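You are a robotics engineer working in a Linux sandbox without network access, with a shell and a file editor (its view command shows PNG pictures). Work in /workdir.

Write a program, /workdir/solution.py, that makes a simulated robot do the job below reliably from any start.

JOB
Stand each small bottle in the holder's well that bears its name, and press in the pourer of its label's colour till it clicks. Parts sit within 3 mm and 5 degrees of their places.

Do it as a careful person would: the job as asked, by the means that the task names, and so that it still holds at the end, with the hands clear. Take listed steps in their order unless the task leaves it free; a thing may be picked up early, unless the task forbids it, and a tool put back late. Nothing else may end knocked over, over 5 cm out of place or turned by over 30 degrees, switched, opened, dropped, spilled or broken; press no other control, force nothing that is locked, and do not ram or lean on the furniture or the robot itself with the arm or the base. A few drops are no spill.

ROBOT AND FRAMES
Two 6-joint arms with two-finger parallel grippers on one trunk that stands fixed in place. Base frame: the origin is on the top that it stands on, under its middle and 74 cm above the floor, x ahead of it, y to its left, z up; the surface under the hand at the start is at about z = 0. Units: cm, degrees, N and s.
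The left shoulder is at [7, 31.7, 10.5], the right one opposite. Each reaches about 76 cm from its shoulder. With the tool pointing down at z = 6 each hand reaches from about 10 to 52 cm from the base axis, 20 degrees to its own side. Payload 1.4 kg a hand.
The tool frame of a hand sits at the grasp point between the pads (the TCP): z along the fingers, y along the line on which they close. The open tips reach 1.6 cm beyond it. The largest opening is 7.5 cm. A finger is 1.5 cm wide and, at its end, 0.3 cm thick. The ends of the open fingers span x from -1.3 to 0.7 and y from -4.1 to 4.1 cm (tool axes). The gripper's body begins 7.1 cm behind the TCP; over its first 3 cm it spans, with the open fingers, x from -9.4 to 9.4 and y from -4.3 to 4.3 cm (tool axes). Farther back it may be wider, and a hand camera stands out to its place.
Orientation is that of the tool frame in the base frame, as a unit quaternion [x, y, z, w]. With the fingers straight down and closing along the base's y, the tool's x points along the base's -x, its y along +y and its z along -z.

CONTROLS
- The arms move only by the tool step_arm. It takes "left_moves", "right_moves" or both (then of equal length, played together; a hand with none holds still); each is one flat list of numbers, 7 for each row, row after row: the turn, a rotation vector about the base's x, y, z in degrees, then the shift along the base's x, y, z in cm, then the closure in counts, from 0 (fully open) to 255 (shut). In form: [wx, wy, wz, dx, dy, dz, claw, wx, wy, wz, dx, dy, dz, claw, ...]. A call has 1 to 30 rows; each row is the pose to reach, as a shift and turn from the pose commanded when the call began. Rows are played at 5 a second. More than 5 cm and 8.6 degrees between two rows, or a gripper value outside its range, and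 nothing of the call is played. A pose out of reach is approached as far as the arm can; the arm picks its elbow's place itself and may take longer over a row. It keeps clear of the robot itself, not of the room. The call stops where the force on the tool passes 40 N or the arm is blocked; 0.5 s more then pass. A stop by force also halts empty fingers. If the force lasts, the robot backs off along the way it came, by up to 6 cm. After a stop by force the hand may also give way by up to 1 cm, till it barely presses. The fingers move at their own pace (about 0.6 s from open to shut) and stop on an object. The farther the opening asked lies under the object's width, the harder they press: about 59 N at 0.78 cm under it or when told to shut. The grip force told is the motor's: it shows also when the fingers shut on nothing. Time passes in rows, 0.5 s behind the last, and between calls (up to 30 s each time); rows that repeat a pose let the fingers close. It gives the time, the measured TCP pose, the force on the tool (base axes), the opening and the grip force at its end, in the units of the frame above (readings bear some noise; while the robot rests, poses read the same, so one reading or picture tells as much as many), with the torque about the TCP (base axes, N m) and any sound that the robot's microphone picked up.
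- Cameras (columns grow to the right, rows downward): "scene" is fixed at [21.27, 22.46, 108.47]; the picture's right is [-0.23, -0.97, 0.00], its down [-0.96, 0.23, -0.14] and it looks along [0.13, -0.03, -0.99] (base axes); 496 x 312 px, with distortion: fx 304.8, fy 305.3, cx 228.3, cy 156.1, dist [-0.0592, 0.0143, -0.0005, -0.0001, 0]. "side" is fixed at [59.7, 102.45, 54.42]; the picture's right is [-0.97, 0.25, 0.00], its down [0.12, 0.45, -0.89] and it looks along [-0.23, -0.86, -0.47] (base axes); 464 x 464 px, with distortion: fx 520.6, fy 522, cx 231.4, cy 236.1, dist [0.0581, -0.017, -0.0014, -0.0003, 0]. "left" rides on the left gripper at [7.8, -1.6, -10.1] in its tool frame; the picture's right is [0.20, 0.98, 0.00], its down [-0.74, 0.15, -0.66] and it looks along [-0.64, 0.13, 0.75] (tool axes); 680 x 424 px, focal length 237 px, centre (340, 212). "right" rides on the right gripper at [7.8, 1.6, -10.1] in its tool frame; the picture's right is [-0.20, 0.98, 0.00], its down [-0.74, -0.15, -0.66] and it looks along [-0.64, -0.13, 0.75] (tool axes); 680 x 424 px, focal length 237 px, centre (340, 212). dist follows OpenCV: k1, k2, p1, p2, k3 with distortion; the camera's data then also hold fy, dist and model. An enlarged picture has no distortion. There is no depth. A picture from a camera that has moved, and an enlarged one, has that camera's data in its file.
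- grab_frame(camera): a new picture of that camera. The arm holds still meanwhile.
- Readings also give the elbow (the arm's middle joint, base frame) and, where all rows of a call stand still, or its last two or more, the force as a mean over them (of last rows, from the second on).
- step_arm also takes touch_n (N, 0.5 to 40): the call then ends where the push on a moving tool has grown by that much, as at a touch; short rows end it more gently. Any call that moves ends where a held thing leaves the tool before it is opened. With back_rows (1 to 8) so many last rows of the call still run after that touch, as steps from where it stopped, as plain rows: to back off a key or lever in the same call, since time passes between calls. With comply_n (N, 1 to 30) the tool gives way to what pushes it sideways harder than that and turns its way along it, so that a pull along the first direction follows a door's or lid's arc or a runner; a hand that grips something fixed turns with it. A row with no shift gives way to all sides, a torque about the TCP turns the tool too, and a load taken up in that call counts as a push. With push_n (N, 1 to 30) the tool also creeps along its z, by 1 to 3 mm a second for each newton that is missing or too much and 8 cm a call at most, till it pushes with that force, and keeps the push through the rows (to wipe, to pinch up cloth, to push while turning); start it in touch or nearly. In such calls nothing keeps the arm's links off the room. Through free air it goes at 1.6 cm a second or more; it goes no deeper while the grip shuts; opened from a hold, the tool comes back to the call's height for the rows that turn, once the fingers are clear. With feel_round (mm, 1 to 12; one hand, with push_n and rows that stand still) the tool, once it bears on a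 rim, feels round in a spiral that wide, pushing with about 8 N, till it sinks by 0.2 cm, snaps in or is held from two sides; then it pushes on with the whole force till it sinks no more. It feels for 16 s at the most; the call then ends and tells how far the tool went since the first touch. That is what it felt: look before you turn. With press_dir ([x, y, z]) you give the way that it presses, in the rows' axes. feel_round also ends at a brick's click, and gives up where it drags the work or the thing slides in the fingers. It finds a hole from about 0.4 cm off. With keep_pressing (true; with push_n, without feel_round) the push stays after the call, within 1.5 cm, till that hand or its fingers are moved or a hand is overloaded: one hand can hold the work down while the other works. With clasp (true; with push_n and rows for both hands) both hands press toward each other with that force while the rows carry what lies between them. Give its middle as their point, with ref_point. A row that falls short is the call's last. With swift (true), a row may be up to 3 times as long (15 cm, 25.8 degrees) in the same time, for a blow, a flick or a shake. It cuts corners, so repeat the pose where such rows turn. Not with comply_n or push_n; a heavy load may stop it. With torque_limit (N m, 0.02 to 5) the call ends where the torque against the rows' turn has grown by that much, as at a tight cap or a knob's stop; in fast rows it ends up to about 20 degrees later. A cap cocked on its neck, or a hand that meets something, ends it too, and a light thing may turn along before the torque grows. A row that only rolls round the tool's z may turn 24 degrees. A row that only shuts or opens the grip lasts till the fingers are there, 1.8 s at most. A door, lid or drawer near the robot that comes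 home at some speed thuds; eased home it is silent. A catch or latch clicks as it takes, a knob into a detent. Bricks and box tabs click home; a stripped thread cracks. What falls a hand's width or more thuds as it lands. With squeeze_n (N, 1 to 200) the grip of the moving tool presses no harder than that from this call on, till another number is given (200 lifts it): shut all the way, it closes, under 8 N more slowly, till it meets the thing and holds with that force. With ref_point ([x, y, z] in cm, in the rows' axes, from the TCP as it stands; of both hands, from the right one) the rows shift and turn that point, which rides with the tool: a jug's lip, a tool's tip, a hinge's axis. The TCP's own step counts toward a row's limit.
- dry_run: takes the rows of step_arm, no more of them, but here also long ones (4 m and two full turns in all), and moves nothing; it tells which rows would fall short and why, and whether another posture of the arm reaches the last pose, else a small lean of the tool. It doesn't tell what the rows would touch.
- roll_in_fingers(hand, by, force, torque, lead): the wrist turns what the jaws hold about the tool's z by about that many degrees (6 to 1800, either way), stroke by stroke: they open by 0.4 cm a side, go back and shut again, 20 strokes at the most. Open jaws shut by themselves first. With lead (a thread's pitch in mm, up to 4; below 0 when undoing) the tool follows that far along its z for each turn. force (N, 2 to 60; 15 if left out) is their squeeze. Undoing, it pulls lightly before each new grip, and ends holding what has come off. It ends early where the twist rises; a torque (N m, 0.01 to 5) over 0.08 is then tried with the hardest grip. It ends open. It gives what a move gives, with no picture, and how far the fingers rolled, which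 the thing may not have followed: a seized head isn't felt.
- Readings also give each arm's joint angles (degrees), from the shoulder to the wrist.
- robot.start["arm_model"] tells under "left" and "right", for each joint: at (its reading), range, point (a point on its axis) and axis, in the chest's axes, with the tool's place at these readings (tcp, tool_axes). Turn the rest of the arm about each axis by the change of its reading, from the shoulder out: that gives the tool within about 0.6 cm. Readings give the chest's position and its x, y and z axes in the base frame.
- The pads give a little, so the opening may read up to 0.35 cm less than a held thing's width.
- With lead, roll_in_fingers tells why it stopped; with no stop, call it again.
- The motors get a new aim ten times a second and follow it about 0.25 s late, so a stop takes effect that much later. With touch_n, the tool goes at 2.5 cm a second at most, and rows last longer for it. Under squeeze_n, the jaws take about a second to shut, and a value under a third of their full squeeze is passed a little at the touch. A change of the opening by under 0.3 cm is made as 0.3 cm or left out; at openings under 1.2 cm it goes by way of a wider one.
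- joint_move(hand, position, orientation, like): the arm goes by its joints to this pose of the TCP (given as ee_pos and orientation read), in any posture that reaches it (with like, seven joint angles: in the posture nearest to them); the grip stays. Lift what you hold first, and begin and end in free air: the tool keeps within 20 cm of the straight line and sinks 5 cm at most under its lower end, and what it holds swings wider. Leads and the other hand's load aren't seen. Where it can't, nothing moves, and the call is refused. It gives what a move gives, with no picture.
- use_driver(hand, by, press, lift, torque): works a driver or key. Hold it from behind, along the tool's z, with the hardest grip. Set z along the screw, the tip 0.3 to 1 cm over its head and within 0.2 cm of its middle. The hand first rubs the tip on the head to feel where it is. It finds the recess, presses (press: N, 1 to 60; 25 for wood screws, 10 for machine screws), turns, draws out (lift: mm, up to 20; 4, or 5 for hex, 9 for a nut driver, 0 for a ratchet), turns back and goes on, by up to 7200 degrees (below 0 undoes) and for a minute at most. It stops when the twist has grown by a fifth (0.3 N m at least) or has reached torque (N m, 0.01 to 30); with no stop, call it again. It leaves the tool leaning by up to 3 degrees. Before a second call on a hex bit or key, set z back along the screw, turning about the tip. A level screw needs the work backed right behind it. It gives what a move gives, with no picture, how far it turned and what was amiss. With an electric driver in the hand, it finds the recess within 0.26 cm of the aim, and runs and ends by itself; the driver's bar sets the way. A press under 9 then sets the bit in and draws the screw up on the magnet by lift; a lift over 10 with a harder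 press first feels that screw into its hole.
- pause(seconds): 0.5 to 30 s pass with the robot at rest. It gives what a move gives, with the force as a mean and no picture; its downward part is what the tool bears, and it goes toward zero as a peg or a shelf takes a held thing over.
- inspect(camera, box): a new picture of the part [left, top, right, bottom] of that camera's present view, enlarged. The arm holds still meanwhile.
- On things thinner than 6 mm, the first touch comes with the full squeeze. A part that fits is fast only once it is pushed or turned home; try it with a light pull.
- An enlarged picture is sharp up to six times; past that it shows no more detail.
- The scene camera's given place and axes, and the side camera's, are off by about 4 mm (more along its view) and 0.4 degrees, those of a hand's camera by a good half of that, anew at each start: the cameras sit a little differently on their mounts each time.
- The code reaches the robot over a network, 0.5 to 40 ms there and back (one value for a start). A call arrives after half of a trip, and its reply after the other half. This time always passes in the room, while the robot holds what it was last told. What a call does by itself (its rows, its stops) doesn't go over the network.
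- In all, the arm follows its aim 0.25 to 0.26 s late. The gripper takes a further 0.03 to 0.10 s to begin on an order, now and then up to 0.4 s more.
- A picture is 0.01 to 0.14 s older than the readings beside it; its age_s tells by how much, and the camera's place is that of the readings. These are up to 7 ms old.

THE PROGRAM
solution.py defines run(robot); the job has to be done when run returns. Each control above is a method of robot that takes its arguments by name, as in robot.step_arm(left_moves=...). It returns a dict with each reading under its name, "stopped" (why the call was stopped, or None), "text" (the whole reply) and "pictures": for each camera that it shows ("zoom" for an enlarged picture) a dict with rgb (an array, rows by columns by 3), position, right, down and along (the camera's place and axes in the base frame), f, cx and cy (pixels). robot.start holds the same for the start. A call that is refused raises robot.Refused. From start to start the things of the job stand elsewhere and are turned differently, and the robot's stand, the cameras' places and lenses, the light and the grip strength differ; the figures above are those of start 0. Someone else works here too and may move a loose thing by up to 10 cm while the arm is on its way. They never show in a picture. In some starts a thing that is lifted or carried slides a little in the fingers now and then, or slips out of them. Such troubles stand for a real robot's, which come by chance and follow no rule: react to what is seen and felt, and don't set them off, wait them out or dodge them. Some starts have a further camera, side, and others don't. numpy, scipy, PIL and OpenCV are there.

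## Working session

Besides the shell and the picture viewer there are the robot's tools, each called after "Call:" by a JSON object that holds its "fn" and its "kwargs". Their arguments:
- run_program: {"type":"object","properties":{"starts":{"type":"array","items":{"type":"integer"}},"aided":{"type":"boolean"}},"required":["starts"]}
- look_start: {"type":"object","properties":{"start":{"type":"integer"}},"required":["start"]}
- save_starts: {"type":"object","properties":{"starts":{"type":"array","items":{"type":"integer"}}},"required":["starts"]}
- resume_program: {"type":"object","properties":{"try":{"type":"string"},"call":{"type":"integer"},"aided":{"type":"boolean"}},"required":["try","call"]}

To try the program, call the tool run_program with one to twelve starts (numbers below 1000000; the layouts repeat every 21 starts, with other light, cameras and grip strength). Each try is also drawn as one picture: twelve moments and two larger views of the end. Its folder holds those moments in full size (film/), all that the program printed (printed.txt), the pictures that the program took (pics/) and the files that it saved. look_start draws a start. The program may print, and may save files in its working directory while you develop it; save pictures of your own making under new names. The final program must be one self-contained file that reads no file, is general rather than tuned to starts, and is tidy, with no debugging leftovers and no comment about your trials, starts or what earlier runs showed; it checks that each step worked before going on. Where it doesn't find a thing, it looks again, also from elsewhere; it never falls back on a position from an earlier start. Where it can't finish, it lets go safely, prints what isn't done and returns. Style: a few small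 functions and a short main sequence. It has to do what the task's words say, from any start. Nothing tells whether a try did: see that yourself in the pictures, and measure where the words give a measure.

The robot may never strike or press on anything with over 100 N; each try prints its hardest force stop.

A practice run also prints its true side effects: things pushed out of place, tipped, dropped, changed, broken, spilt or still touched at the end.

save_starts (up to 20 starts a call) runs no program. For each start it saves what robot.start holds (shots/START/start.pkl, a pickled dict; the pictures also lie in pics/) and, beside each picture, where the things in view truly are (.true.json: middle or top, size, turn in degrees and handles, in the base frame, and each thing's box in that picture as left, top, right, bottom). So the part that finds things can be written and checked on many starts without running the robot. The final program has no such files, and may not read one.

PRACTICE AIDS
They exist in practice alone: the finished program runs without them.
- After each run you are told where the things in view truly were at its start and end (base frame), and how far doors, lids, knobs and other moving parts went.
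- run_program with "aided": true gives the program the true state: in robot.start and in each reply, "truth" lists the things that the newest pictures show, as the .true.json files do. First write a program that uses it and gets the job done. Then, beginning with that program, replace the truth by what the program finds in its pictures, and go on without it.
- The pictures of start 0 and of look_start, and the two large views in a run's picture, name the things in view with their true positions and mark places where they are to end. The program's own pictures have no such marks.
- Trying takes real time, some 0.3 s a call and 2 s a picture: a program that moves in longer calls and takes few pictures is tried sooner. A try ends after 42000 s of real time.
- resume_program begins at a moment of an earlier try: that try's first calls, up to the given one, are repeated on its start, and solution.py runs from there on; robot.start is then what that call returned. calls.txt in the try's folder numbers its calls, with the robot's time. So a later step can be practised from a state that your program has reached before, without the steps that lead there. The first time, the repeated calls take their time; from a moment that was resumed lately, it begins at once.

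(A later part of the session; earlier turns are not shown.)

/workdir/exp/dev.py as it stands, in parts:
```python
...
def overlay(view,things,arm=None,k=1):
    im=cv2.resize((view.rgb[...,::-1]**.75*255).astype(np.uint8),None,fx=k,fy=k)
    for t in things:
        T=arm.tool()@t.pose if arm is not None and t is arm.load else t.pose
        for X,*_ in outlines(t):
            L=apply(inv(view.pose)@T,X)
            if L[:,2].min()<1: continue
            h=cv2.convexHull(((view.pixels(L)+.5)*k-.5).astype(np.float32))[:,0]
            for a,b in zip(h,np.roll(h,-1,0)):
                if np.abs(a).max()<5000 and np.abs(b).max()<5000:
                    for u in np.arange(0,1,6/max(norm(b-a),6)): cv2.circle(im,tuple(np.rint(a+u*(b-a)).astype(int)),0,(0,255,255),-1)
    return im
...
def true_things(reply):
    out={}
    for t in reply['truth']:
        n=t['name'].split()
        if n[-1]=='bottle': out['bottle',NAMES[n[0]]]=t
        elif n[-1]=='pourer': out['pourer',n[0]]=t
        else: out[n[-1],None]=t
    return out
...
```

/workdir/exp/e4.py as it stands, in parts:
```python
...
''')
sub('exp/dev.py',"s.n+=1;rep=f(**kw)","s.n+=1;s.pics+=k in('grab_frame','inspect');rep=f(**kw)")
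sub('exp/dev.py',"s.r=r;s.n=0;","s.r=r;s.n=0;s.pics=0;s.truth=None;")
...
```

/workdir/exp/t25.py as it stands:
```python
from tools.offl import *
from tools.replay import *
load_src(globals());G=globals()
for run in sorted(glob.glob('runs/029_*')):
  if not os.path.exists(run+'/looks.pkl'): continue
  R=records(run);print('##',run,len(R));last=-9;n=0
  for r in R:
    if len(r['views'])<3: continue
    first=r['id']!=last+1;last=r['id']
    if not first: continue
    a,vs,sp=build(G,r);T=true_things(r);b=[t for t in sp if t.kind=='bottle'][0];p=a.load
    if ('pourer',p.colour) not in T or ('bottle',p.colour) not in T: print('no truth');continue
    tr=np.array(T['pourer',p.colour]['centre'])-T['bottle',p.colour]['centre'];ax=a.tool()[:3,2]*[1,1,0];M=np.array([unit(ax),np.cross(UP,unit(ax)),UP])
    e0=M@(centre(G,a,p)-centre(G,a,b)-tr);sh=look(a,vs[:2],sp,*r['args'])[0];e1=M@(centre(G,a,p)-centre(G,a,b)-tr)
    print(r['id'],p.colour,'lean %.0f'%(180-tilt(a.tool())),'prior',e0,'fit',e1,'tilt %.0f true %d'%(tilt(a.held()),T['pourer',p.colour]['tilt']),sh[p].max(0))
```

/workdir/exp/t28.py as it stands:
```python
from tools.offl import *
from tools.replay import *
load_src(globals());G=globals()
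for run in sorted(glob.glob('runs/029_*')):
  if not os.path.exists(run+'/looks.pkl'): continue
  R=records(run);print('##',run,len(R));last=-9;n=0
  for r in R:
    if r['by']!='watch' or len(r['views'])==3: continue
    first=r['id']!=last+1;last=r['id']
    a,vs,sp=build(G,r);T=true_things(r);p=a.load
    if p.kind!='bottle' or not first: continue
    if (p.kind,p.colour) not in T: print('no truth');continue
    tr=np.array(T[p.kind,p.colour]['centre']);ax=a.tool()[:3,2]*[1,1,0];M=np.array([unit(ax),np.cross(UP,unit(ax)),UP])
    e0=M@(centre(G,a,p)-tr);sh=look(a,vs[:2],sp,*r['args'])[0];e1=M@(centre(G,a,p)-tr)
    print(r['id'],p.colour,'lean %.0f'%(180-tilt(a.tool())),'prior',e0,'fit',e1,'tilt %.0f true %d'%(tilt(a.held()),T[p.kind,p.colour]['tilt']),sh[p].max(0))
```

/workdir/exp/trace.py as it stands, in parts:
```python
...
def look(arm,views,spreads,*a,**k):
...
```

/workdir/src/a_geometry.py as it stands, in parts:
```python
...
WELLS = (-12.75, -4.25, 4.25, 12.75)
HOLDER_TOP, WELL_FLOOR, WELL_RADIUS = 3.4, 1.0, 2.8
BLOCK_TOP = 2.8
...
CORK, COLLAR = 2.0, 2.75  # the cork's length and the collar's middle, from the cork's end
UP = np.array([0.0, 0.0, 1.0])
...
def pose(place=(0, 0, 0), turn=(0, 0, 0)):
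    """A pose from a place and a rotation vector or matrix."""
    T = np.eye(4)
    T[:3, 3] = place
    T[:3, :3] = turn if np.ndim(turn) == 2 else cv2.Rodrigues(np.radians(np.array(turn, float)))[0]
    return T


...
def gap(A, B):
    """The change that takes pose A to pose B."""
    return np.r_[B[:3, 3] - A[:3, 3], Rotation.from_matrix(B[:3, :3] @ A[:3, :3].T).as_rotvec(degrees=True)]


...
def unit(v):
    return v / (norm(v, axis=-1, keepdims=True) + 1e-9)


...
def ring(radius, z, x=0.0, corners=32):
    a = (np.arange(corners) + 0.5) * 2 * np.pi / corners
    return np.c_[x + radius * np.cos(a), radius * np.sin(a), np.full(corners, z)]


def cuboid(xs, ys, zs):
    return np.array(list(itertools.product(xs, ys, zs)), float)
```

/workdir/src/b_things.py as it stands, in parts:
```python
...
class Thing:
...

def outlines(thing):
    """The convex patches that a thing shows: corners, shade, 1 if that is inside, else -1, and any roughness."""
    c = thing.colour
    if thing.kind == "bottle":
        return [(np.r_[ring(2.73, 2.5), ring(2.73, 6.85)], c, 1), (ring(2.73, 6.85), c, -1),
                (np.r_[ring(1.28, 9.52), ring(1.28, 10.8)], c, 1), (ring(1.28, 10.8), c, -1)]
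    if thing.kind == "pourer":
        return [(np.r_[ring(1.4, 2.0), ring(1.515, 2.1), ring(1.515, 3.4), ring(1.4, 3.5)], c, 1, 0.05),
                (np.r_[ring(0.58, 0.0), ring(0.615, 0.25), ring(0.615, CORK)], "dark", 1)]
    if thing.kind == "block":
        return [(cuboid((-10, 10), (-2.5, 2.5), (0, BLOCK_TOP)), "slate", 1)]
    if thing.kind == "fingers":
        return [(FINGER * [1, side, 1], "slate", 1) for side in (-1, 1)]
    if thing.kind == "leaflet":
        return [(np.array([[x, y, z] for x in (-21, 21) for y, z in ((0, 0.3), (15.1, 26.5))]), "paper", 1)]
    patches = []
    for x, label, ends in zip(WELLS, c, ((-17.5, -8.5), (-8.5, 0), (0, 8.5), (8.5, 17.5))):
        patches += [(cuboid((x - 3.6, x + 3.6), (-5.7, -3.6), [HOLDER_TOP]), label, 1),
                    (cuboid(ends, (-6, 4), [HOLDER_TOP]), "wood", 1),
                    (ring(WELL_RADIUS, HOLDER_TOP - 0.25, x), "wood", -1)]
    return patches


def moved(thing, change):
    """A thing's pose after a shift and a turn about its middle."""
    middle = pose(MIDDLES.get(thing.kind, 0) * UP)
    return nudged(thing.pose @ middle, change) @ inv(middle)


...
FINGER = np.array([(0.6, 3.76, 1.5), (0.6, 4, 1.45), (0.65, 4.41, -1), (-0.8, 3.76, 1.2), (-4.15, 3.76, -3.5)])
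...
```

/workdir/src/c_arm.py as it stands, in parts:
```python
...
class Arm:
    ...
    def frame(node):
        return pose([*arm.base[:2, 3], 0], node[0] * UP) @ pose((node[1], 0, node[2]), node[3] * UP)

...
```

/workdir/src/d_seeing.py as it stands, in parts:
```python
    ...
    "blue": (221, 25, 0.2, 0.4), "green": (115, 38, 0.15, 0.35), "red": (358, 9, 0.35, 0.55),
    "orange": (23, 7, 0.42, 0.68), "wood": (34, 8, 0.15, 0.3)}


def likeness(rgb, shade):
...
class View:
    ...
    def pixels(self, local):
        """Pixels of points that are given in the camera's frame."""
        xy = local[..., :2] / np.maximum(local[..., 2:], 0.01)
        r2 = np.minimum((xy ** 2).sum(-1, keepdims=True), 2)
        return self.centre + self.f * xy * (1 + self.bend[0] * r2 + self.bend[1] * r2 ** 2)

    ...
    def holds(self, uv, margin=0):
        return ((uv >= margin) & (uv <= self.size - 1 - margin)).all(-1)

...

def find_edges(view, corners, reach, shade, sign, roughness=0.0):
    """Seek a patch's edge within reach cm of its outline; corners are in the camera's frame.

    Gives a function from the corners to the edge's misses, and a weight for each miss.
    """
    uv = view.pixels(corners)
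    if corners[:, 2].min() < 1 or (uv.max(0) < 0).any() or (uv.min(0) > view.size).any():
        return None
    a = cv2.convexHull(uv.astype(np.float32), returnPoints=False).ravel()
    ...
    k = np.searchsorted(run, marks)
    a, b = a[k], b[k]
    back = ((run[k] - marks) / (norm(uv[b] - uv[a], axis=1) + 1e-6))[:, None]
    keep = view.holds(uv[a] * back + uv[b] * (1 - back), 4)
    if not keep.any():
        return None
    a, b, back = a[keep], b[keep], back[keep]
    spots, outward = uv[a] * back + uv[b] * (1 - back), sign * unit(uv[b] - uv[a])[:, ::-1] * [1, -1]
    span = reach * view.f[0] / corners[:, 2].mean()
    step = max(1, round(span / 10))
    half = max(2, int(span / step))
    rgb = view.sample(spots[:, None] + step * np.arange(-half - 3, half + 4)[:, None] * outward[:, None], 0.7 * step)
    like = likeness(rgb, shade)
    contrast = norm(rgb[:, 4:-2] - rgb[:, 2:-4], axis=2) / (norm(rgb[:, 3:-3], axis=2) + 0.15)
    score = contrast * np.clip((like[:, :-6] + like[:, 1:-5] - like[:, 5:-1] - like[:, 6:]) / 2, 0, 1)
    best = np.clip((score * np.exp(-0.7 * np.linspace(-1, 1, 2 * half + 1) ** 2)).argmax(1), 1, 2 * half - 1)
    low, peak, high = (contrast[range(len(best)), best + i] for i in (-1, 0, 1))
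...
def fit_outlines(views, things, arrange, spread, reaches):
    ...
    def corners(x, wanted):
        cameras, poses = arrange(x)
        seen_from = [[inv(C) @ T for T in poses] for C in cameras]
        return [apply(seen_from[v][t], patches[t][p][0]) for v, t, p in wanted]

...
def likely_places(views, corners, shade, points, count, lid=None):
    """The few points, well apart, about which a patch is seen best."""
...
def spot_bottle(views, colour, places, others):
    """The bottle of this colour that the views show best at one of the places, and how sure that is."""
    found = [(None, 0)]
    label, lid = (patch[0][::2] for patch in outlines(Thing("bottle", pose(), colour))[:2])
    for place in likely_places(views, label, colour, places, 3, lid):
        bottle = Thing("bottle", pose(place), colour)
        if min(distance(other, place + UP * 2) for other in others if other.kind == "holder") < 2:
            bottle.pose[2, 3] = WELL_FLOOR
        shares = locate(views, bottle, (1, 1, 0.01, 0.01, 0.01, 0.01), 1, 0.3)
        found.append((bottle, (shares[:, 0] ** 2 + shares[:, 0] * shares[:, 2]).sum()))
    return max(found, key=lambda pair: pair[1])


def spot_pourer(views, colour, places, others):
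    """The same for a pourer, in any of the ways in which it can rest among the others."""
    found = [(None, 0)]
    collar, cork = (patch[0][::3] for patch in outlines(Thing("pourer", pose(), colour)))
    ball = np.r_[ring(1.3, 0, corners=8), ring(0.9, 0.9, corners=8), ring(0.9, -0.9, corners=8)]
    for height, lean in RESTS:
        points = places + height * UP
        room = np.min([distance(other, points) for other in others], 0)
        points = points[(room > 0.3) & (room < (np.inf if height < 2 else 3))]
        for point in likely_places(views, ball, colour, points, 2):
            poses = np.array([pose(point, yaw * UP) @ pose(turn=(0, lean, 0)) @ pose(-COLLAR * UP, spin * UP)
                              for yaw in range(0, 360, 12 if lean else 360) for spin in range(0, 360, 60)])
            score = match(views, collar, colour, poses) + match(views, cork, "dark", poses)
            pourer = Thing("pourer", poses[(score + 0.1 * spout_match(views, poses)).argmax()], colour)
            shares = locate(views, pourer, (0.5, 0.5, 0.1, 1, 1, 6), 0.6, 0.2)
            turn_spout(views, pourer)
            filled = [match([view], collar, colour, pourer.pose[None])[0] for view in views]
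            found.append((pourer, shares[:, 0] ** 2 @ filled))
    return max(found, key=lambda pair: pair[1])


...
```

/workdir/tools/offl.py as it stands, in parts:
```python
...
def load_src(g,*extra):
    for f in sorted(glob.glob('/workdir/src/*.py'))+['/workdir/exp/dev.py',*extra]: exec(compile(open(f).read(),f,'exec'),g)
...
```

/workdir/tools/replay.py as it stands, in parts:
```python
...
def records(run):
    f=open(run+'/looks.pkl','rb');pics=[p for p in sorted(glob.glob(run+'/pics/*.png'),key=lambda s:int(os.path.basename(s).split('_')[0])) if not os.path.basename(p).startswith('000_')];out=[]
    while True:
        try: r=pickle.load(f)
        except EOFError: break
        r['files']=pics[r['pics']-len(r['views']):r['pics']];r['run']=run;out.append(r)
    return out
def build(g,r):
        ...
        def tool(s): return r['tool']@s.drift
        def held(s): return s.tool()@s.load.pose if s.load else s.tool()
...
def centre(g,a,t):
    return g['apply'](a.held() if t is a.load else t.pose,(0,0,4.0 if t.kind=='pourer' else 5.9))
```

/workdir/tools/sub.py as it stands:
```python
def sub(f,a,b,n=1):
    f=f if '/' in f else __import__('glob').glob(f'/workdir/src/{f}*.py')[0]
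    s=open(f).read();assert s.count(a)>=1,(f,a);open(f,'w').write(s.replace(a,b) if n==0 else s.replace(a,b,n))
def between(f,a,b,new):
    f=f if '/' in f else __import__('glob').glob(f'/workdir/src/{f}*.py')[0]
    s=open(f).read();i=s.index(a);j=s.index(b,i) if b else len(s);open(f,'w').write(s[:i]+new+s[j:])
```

View /workdir/v/m.png

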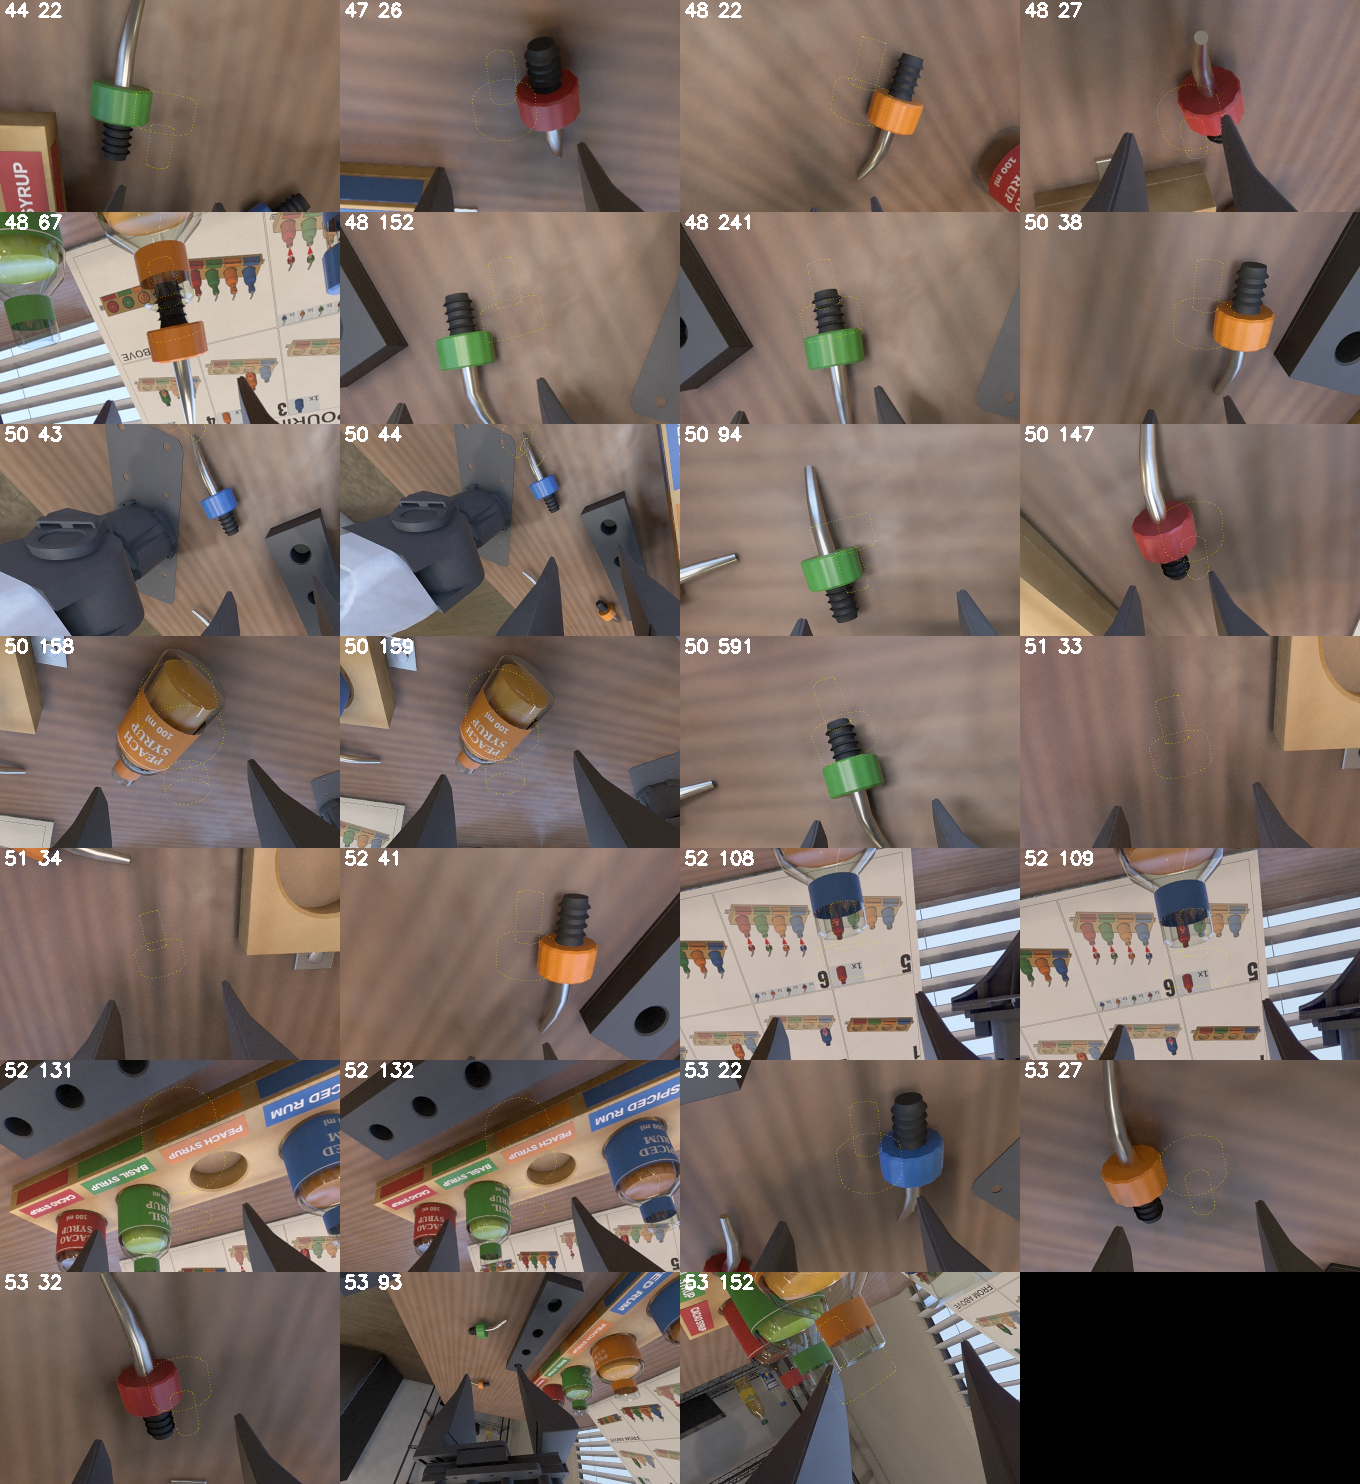

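```bash
cd /workdir; cat tools/sub.py; python3 - <<'E'
from tools.sub import *
between('b','def outlines(thing):','def moved(','''# A convex part of one shade. Its form is "solid", "hole" (the shade is round it), or one that is given by two
# rings: "drum", or "band" if its ends are of another shade.
Patch = namedtuple("Patch", "corners shade form roughness", defaults=("solid", 0))


def outlines(thing):
    """The patches that a thing shows."""
    c = thing.colour
    if thing.kind == "bottle":
        return [Patch(np.r_[ring(2.73, 2.5), ring(2.73, 6.85)], c, "band"),
                Patch(np.r_[ring(1.28, 9.52), ring(1.28, 10.8)], c, "band")]
    if thing.kind == "pourer":
        return [Patch(np.r_[ring(1.48, 2.04), ring(1.48, 3.46)], c, "drum", 0.05),
                Patch(np.r_[ring(0.58, 0.0), ring(0.615, 0.25), ring(0.615, CORK)], "dark")]
    if thing.kind == "block":
        return [Patch(cuboid((-10, 10), (-2.5, 2.5), (0, BLOCK_TOP)), "slate")]
    if thing.kind == "fingers":
        return [Patch(FINGER * [1, side, 1], "slate") for side in (-1, 1)]
    if thing.kind == "leaflet":
        return [Patch(np.array([[x, y, z] for x in (-21, 21) for y, z in ((0, 0.3), (15.1, 26.5))]), "paper")]
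    patches = []
    for x, label, ends in zip(WELLS, c, ((-17.5, -8.5), (-8.5, 0), (0, 8.5), (8.5, 17.5))):
        patches += [Patch(cuboid((x - 3.6, x + 3.6), (-5.7, -3.6), [HOLDER_TOP]), label),
                    Patch(cuboid(ends, (-6, 4), [HOLDER_TOP]), "wood"),
                    Patch(ring(WELL_RADIUS, HOLDER_TOP - 0.25, x), "wood", "hole")]
    return patches


''')
between('d','def find_edges(','    span = reach','''def borders(corners, uv, form):
    """The two ends of each piece of a patch's outline, and a pixel on its inner side."""
    if form in ("solid", "hole"):
        a = cv2.convexHull(uv.astype(np.float32), returnPoints=False).ravel()
        return a, np.roll(a, -1), (uv[a] + np.sign((form == "solid") - 0.5) * (uv.mean(0) - uv[a]))
    rings = np.arange(len(corners)).reshape(2, -1)
    middles, pieces = corners[rings].mean(1), []
    facets = (corners[rings[0]] + corners[np.roll(rings[0], -1)]) / 2
    front = ((facets - middles[0]) * facets).sum(1) < 0
    for end, other in ((0, 1), (1, 0)):
        if form == "drum" and unit(middles[other] - middles[end]) @ unit(middles[end]) > GRAZING:
            shown, inside = ~front, uv[rings[end]].mean(0) + 0 * uv[rings[end]]
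        else:
            shown, inside = front, uv[rings[other]]
        pieces.append((rings[end, shown], np.roll(rings[end], -1)[shown], inside[shown]))
    sides = front != np.roll(front, 1)
    pieces.append((*rings[:, sides], uv.mean(0) + 0 * uv[rings[0, sides]]))
    return map(np.concatenate, zip(*pieces))


def find_edges(view, corners, reach, shade, form, roughness):
    """Seek a patch's edge within reach cm of its outline; corners are in the camera's frame.

    Gives a function from the corners to the edge's misses, and a weight for each miss.
    """
    uv = view.pixels(corners)
    if corners[:, 2].min() < 1 or (uv.max(0) < 0).any() or (uv.min(0) > view.size).any():
        return None
    a, b, inside = borders(corners, uv, form)
    lengths = norm(uv[b] - uv[a], axis=1) + 1e-6
    marks = np.arange(2, lengths.sum(), max(4, lengths.sum() / 120))
    k = np.searchsorted(np.cumsum(lengths), marks)
    back = ((np.cumsum(lengths)[k] - marks) / lengths[k])[:, None]
    spots = uv[a[k]] * back + uv[b[k]] * (1 - back)
    k, back, spots = (values[view.holds(spots, 4)] for values in (k, back, spots))
    if not len(k):
        return None
    a, b = a[k], b[k]
    outward = unit(uv[b] - uv[a])[:, ::-1] * [1, -1]
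    outward *= np.sign((outward * (uv[a] - inside[k])).sum(1, keepdims=True))
''')
sub('d','''    "orange": (23, 7, 0.42, 0.68), "wood": (34, 8, 0.15, 0.3)}
''','''    "orange": (23, 7, 0.42, 0.68), "wood": (34, 8, 0.15, 0.3)}
GRAZING = np.sin(np.radians(22))  # a face that is seen at less than this mirrors the room
''')
sub('d','''    label, lid = (patch[0][::2] for patch in outlines(Thing("bottle", pose(), colour))[:2])
    for place in likely_places(views, label, colour, places, 3, lid):''','''    label = outlines(Thing("bottle", pose(), colour))[0].corners[::2]
    for place in likely_places(views, label, colour, places, 3, label[len(label) // 2:]):''')
sub('d','shares[:, 0] * shares[:, 2]','shares[:, 0] * shares[:, 1]')
sub('d','collar, cork = (patch[0][::3]','collar, cork = (patch.corners[::3]')
sub('d','patches[t][p][0])','patches[t][p].corners)')
E
python3 - < exp/t25.py; python3 - < exp/t28.py
```

```text
def sub(f,a,b,n=1):
    f=f if '/' in f else __import__('glob').glob(f'/workdir/src/{f}*.py')[0]
    s=open(f).read();assert s.count(a)>=1,(f,a);open(f,'w').write(s.replace(a,b) if n==0 else s.replace(a,b,n))
def between(f,a,b,new):
    f=f if '/' in f else __import__('glob').glob(f'/workdir/src/{f}*.py')[0]
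    s=open(f).read();i=s.index(a);j=s.index(b,i) if b else len(s);open(f,'w').write(s[:i]+new+s[j:])
## runs/029_start44 66
51 blue lean 79 prior [-0.3  -0.06 -0.24] fit [-0.15 -0.16 -0.1 ] tilt 2 true 1 [0.84 0.86]
59 orange lean 61 prior [ 0.22 -0.25 -0.13] fit [-0.35 -0.44 -0.69] tilt 6 true 2 [0.65 1.  ]
68 green lean 72 prior [-0.08  0.19 -0.1 ] fit [-0.48 -0.07 -0.38] tilt 4 true 2 [0.57 1.  ]
77 red lean 71 prior [-0.03  0.17 -0.01] fit [-0.39  0.03 -0.03] tilt 4 true 2 [0.54 0.86]
## runs/029_start45 0
## runs/029_start47 84
70 blue lean 79 prior [-0.19 -0.02  0.09] fit [-0.14 -0.06 -0.04] tilt 4 true 2 [0.77 0.86]
80 orange lean 69 prior [-0.08 -0.2   0.38] fit [-0.34 -0.02  0.06] tilt 4 true 0 [0.63 0.9 ]
88 green lean 70 prior [-0.19 -0.13  0.16] fit [-0.26 -0.08 -0.25] tilt 2 true 0 [0.62 0.83]
102 red lean 70 prior [-0.31 -0.13  0.  ] fit [-0.29  0.11  0.1 ] tilt 2 true 2 [0.6 0.9]
## runs/029_start48 236
53 blue lean 80 prior [ 0.14 -0.22  0.14] fit [-0.08 -0.1   0.04] tilt 1 true 1 [0.73 0.8 ]
61 orange lean 70 prior [-0.05 -0.17 -0.08] fit [-0.62 -0.   -0.32] tilt 5 true 3 [0.41 0.93]
79 green lean 67 prior [ 0.   -0.29  0.01] fit [-0.23  0.06 -0.48] tilt 5 true 6 [0.69 0.93]
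125 green lean 72 prior [-0.12 -0.16 -0.12] fit [-0.22 -0.17 -0.11] tilt 5 true 1 [0.52 0.79]
163 green lean 73 prior [-0.07 -0.22 -0.09] fit [-0.24 -0.01 -0.69] tilt 5 true 3 [0.52 0.89]
211 green lean 73 prior [-0.01 -0.13 -0.15] fit [-0.11  0.01 -0.15] tilt 5 true 2 [0.54 0.8 ]
252 green lean 72 prior [ 0.01 -0.13 -0.02] fit [ 0.11  0.02 -0.02] tilt 6 true 3 [0.57 0.94]
293 red lean 70 prior [ 0.03 -0.19 -0.12] fit [-0.27  0.13  0.08] tilt 4 true 4 [0.41 0.96]
## runs/029_start50 279
560 green lean 69 prior [-0.13 -0.08  0.16] fit [-0.45  0.06  0.1 ] tilt 9 true 9 [0.74 1.  ]
609 green lean 71 prior [-0.19 -0.05  0.06] fit [-0.43  0.23 -0.54] tilt 9 true 9 [0.65 0.97]
657 green lean 71 prior [-0.19  0.01  0.11] fit [-0.4   0.26 -0.58] tilt 10 true 9 [0.76 1.  ]
705 green lean 72 prior [-0.21 -0.02  0.08] fit [-0.53  0.25 -0.58] tilt 9 true 9 [0.7 1. ]
## runs/029_start51 78
87 blue lean 61 prior [ 0.16 -0.    0.26] fit [-0.1  -0.06  0.04] tilt 1 true 1 [0.85 0.89]
97 orange lean 69 prior [0.19 0.07 2.64] fit [-0.17  0.12  2.49] tilt 6 true 179 [0.52 0.27]
119 orange lean 70 prior [ 0.07 -0.09  0.21] fit [-0.32  0.13 -0.32] tilt 3 true 1 [0.45 0.83]
128 green lean 79 prior [-0.29  0.01  0.12] fit [-0.22  0.08  0.03] tilt 2 true 1 [0.26 0.65]
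138 red lean 70 prior [-0.26 -0.44 -0.07] fit [-0.26 -0.02 -0.01] tilt 1 true 1 [0.59 1.  ]
## runs/029_start52 89
95 blue lean 69 prior [-0.11 -0.04  0.2 ] fit [-0.35  0.02  0.03] tilt 2 true 1 [0.88 0.88]
248 blue lean 69 prior [-0.21 -0.08  0.19] fit [-0.6   0.05 -0.04] tilt 4 true 1 [0.88 0.93]
261 red lean 79 prior [-0.14 -0.09 -0.11] fit [-0.15 -0.01 -0.12] tilt 2 true 1 [0.4 0.7]
## runs/029_start53 166
146 orange lean 67 prior [-0.4   0.66  0.52] fit [-0.13 -0.3   0.12] tilt 4 true 1 [0.65 1.  ]
163 orange lean 65 prior [-0.32 -0.5   0.25] fit [-0.28  0.06  0.06] tilt 8 true 11 [0.21 0.79]
204 orange lean 69 prior [-0.43  0.17  0.1 ] fit [-0.4   0.03  0.01] tilt 5 true 5 [0.58 1.  ]
255 orange lean 80 prior [-0.14 -0.24  0.02] fit [-0.17 -0.02  0.03] tilt 0 true 0 [0.27 0.8 ]
265 green lean 79 prior [-0.22 -0.19  0.03] fit [0.01 0.04 0.06] tilt 3 true 1 [0.31 0.63]
275 red lean 79 prior [-0.25 -0.05 -0.1 ] fit [-0.2   0.06  0.  ] tilt 0 true 1 [0.18 0.97]
## runs/029_start44 66
30 blue lean 48 prior [-0.23 -1.35  0.1 ] fit [-0.23 -1.23 -0.03] tilt 1 true 1 [0.98 0.83]
35 orange lean 38 prior [-0.55 -1.34 -0.01] fit [-0.46 -1.13 -0.01] tilt 2 true 2 [0.74 0.63]
41 green lean 28 prior [-0.6  -0.97 -0.12] fit [-0.69 -0.99  0.  ] tilt 1 true 0 [0.9  0.71]
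46 red lean 12 prior [ 1.6  -0.1   0.18] fit [ 1.06 -0.2   0.01] tilt 1 true 1 [0.94 0.91]
## runs/029_start45 0
## runs/029_start47 84
30 blue lean 27 prior [0.27 0.1  0.08] fit [ 0.15  0.19 -0.02] tilt 4 true 0 [0.86 0.74]
49 blue lean 27 prior [0.16 0.06 0.17] fit [ 0.28  0.18 -0.23] tilt 6 true 0 [0.86 0.83]
55 orange lean 20 prior [-0.02 -0.    0.28] fit [-0.32  0.18  0.09] tilt 1 true 1 [0.81 0.78]
60 green lean 38 prior [0.16 0.3  0.1 ] fit [ 0.    0.23 -0.03] tilt 0 true 0 [0.89 0.42]
65 red lean 19 prior [-0.3   0.07  0.19] fit [-0.35  0.1   0.14] tilt 1 true 1 [0.86 0.71]
## runs/029_start48 236
31 blue lean 28 prior [-0.69  0.25  0.13] fit [-0.7   0.32 -0.22] tilt 6 true 1 [0.82 0.78]
36 orange lean 21 prior [-0.84 -0.37  0.07] fit [-0.96 -0.47  0.08] tilt 1 true 0 [0.77 0.89]
42 green lean 37 prior [-0.77  0.41 -0.09] fit [-0.92  0.39 -0.03] tilt 1 true 0 [0.86 0.76]
47 red lean 28 prior [-0.71 -0.61 -0.02] fit [-0.76 -0.51 -0.03] tilt 1 true 0 [0.97 0.66]
## runs/029_start50 279
151 blue lean 25 prior [-0.16 -0.42  0.13] fit [-0.25 -0.41 -0.12] tilt 6 true 1 [0.68 0.62]
240 green lean 29 prior [-0.09 -0.85 -0.11] fit [-0.18 -0.68 -0.01] tilt 1 true 1 [0.91 0.8 ]
249 red lean 25 prior [ 0.2  -0.85 -0.13] fit [ 0.4  -0.72 -0.18] tilt 8 true 1 [0.72 0.58]
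273 red lean 22 prior [ 0.02 -0.8  -0.1 ] fit [ 0.25 -0.74 -0.2 ] tilt 5 true 1 [0.83 0.67]
294 red lean 20 prior [-0.01 -0.72 -0.16] fit [ 0.3  -0.66 -0.23] tilt 5 true 1 [0.82 0.61]
334 red lean 18 prior [ 0.06 -0.71 -0.27] fit [ 0.05 -0.64  0.02] tilt 1 true 1 [0.87 0.82]
390 red lean 19 prior [ 0.06 -0.8  -0.26] fit [ 0.37 -0.69 -0.27] tilt 5 true 2 [0.85 0.87]
## runs/029_start51 78
66 blue lean 29 prior [ 0.25 -0.34  0.08] fit [-0.11 -0.35 -0.  ] tilt 1 true 1 [0.92 0.7 ]
71 orange lean 11 prior [ 0.3  -0.31 -0.15] fit [ 0.2  -0.15  0.04] tilt 1 true 1 [0.84 0.65]
76 green lean 20 prior [ 0.23 -0.31 -0.09] fit [ 0.16 -0.17  0.08] tilt 1 true 0 [0.93 0.76]
82 red lean 20 prior [ 0.3  -0.61 -0.  ] fit [ 0.18 -0.21  0.03] tilt 1 true 1 [0.98 0.82]
## runs/029_start52 89
49 blue lean 29 prior [-0.24 -0.48  0.03] fit [-0.32 -0.47 -0.19] tilt 4 true 1 [0.86 0.73]
54 green lean 37 prior [ 0.05 -0.43  0.02] fit [-0.04 -0.51  0.03] tilt 1 true 1 [0.8  0.68]
85 green lean 28 prior [ 0.03 -0.37  0.01] fit [-0.21 -0.5   0.06] tilt 1 true 0 [0.78 0.61]
90 red lean 20 prior [ 0.18 -0.8  -0.11] fit [-0.   -0.51  0.1 ] tilt 1 true 0 [0.92 0.77]
## runs/029_start53 166
36 blue lean 29 prior [ 0.33 -0.16  0.14] fit [ 0.26 -0.04 -0.  ] tilt 3 true 1 [0.94 0.62]
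50 blue lean 27 prior [ 0.4  -0.11  0.1 ] fit [ 0.29 -0.03 -0.04] tilt 4 true 0 [0.95 0.64]
64 blue lean 28 prior [ 0.49 -0.12  0.07] fit [0.3  0.03 0.03] tilt 3 true 0 [0.95 0.57]
70 orange lean 19 prior [0.25 0.06 0.1 ] fit [ 0.05  0.17 -0.  ] tilt 0 true 1 [0.81 0.82]
76 green lean 28 prior [0.04 0.14 0.15] fit [0.1  0.11 0.03] tilt 1 true 1 [0.84 0.9 ]
81 red lean 37 prior [0.08 0.09 0.15] fit [-0.01 -0.04  0.02] tilt 0 true 1 [0.94 0.81]
```

```bash
cd /workdir; python3 - <<'E'
from tools.sub import *
sub('exp/dev.py','''        for X,*_ in outlines(t):''','''        for X,_,form,_ in outlines(t):''')
sub('exp/dev.py','''            h=cv2.convexHull(((view.pixels(L)+.5)*k-.5).astype(np.float32))[:,0]
            for a,b in zip(h,np.roll(h,-1,0)):''','''            h=view.pixels(L);A,B,_=borders(L,h,form);h=(h+.5)*k-.5
            for a,b in zip(h[A],h[B]):''')
E
cat > exp/t29.py <<'E'
from tools.offl import *
from tools.replay import *
load_src(globals());G=globals()
pick={44:(59,68),48:(61,163),52:(248,),47:(49,)};ims=[]
for s,ids in pick.items():
  R={r['id']:r for r in records(f'runs/029_start{s}')}
  for i in ids:
    r=R[i];a,vs,sp=build(G,r);t0=a.tool();p0={t:t.pose for t in sp}
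    sh=look(a,vs[:2],sp,*r['args'])[0];print(s,i,gap(t0,a.tool()),[(t.kind,gap(p0[t],t.pose),sh[t].max(0)) for t in sp if sp[t]])
    im=overlay(vs[1],list(sp),a,1)
    ims.append(im)
cv2.imwrite('v/m.png',np.vstack([np.hstack(ims[:2]),np.hstack(ims[2:4]),np.hstack(ims[4:])]))
E
python3 - < exp/t29.py
```

```text
44 59 [-0.24 -0.07 -0.56  1.22 -1.02 -0.15] [('pourer', array([-0.03,  0.16,  0.03, -0.81, -3.97,  1.58]), array([0.65, 1.  ])), ('bottle', array([ 0.09,  0.08,  0.01, -0.05,  0.14,  0.  ]), array([0.  , 0.38]))]
44 68 [-0.38 -0.04 -0.31  0.84 -0.54  0.07] [('pourer', array([-0.1 ,  0.07,  0.16, -0.21, -3.06,  0.69]), array([0.57, 1.  ])), ('bottle', array([ 0.05,  0.04,  0.  , -0.03,  0.08, -0.  ]), array([0.  , 0.45]))]
48 61 [-0.49 -0.1  -0.34  0.05  0.18 -0.01] [('pourer', array([-0.19, -0.21,  0.21,  1.05, -4.48, -2.77]), array([0.41, 0.93])), ('bottle', array([ 0.05,  0.01,  0.  , -0.03,  0.04,  0.  ]), array([0.  , 0.44]))]
48 163 [-0.2   0.15 -0.6   0.09  0.08  0.01] [('pourer', array([-0.08, -0.05,  0.19,  0.21, -3.37, -0.38]), array([0.52, 0.89])), ('bottle', array([ 0.02, -0.02,  0.  ,  0.  ,  0.03,  0.  ]), array([0.  , 0.39]))]
52 248 [-0.35 -0.2  -0.2  -0.28 -0.26  0.16] [('pourer', array([-0.08,  0.03,  0.26, -0.24, -3.09,  1.03]), array([0.88, 0.93])), ('bottle', array([0.05, 0.04, 0.  , 0.02, 0.08, 0.  ]), array([0.  , 0.81]))]
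47 49 [-0.29 -0.03 -0.18 -0.17  0.07  0.38] [('bottle', array([ 0.31,  0.06,  0.06, -1.03,  5.88,  0.34]), array([0.86, 0.83]))]
```

View /workdir/v/m.png

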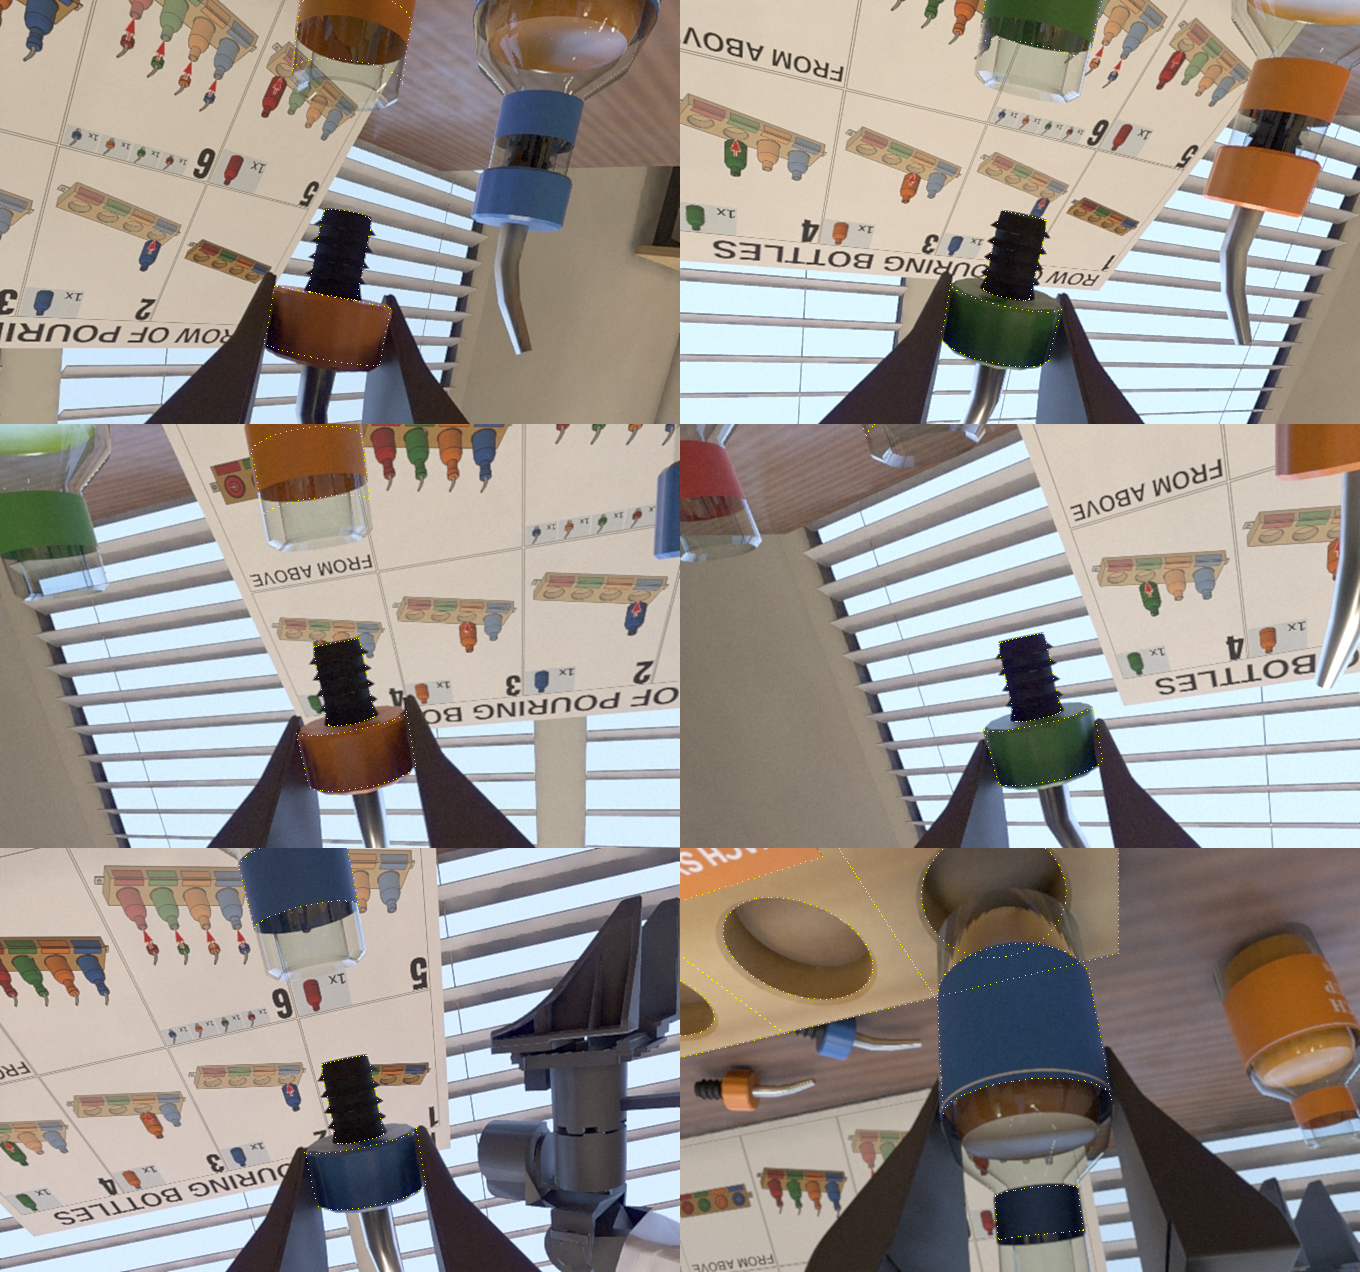

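```bash
cd /workdir; python3 - <<'E'
from tools.sub import *
sub('b','''ring(1.28, 10.8)], c, "band")]''','''ring(1.28, 10.8)], c)]''')
E
cat > exp/t35.py <<'E'
from tools.offl import *
from tools.replay import *
load_src(globals());G=globals()
cases=[]
for run in sorted(glob.glob('runs/0[23]*')):
  if not os.path.exists(run+'/looks.pkl'): continue
  R=records(run);last=-9
  for r in R:
    if r['by']!='watch' or not r['truth']: continue
    first=r['id']!=last+1;last=r['id']
    k=[t for t in r['things'] if t[4]][0];T=true_things(r)
    if first and (k[0],k[2]) in T and T[k[0],k[2]]['tilt']<=3 and (k[0]=='bottle' or len(r['things'])==3): cases.append((r,k[0],T,true_things(R[-1])))
def bench_(kind,spread,verbose=False):
    E0=[];E1=[];TT=[]
    for r,k,T,_ in cases:
        if k!=kind: continue
        a,vs,sp=build(G,r);p=a.load;sp[p]=spread;ax=a.tool()[:3,2]*[1,1,0];M=np.array([unit(ax),np.cross(UP,unit(ax)),UP])
        end=np.array(T[k,p.colour]['centre'])-a.held()[:3,2]*(4 if k=='pourer' else 5.9)
        if k=='pourer':
            b=[t for t in sp if t.kind=='bottle'][0];err=lambda:M@(a.held()[:3,3]-centre(G,a,b)-end+T['bottle',p.colour]['centre'])
        else: err=lambda:M@(a.held()[:3,3]-end)
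        e0=err();p0=p.pose;look(a,vs[:2],sp,*r['args']);e1=err();E0.append(e0);E1.append(e1);TT.append(gap(p0,p.pose))
        if verbose: print(r['run'][-2:],r['id'],p.colour,e0,e1,TT[-1])
    E0,E1,TT=map(np.array,(E0,E1,TT))
    print(kind,spread,len(E0),'prior',E0.mean(0),E0.std(0),'fit',E1.mean(0),E1.std(0),'| change',TT.mean(0),TT.std(0))
E
cat exp/t35.py - > /tmp/x.py <<'E'
for sp in ((.3,.05,.3,1.5,4,1.5),(.3,.05,.3,1,1.5,1),(.3,.05,.3,1,.7,1),(.15,.05,.15,.7,.7,.7)):
    bench_('pourer',sp);bench_('bottle',sp)
E
python3 - < /tmp/x.py
```

```text
pourer (0.3, 0.05, 0.3, 1.5, 4, 1.5) 25 prior [-0.11 -0.08  0.04] [0.15 0.2  0.18] fit [-0.07 -0.02  0.03] [0.17 0.12 0.06] | change [-0.05 -0.02  0.17  0.05 -2.22 -0.12] [0.07 0.07 0.1  0.36 1.78 0.94]
bottle (0.3, 0.05, 0.3, 1.5, 4, 1.5) 34 prior [ 0.01 -0.37  0.02] [0.45 0.44 0.13] fit [-0.17 -0.27 -0.04] [0.41 0.42 0.06] | change [ 0.05  0.01 -0.01 -0.26  0.96  0.17] [0.15 0.04 0.12 0.37 1.99 0.38]
pourer (0.3, 0.05, 0.3, 1, 1.5, 1) 25 prior [-0.11 -0.08  0.04] [0.15 0.2  0.18] fit [-0.07 -0.02  0.03] [0.15 0.12 0.06] | change [-0.06 -0.02  0.17  0.02 -0.91 -0.05] [0.07 0.07 0.09 0.25 0.8  0.68]
bottle (0.3, 0.05, 0.3, 1, 1.5, 1) 34 prior [ 0.01 -0.37  0.02] [0.45 0.44 0.13] fit [-0.09 -0.28 -0.03] [0.41 0.42 0.04] | change [-0.03 -0.    0.02 -0.17 -0.14  0.05] [0.06 0.04 0.06 0.29 0.25 0.21]
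pourer (0.3, 0.05, 0.3, 1, 0.7, 1) 25 prior [-0.11 -0.08  0.04] [0.15 0.2  0.18] fit [-0.05 -0.02  0.04] [0.15 0.12 0.06] | change [-0.06 -0.02  0.18  0.   -0.23 -0.02] [0.08 0.07 0.09 0.25 0.24 0.68]
bottle (0.3, 0.05, 0.3, 1, 0.7, 1) 34 prior [ 0.01 -0.37  0.02] [0.45 0.44 0.13] fit [-0.09 -0.28 -0.03] [0.41 0.42 0.04] | change [-0.03 -0.    0.02 -0.18 -0.13  0.04] [0.06 0.04 0.06 0.29 0.23 0.21]
pourer (0.15, 0.05, 0.15, 0.7, 0.7, 0.7) 25 prior [-0.11 -0.08  0.04] [0.15 0.2  0.18] fit [-0.1  -0.02  0.03] [0.15 0.11 0.06] | change [-0.04 -0.02  0.15  0.01 -0.36 -0.04] [0.07 0.06 0.08 0.15 0.32 0.37]
bottle (0.15, 0.05, 0.15, 0.7, 0.7, 0.7) 34 prior [ 0.01 -0.37  0.02] [0.45 0.44 0.13] fit [-0.09 -0.28 -0.03] [0.41 0.42 0.04] | change [-0.03 -0.01  0.02 -0.16 -0.13  0.06] [0.06 0.04 0.06 0.26 0.23 0.15]
```

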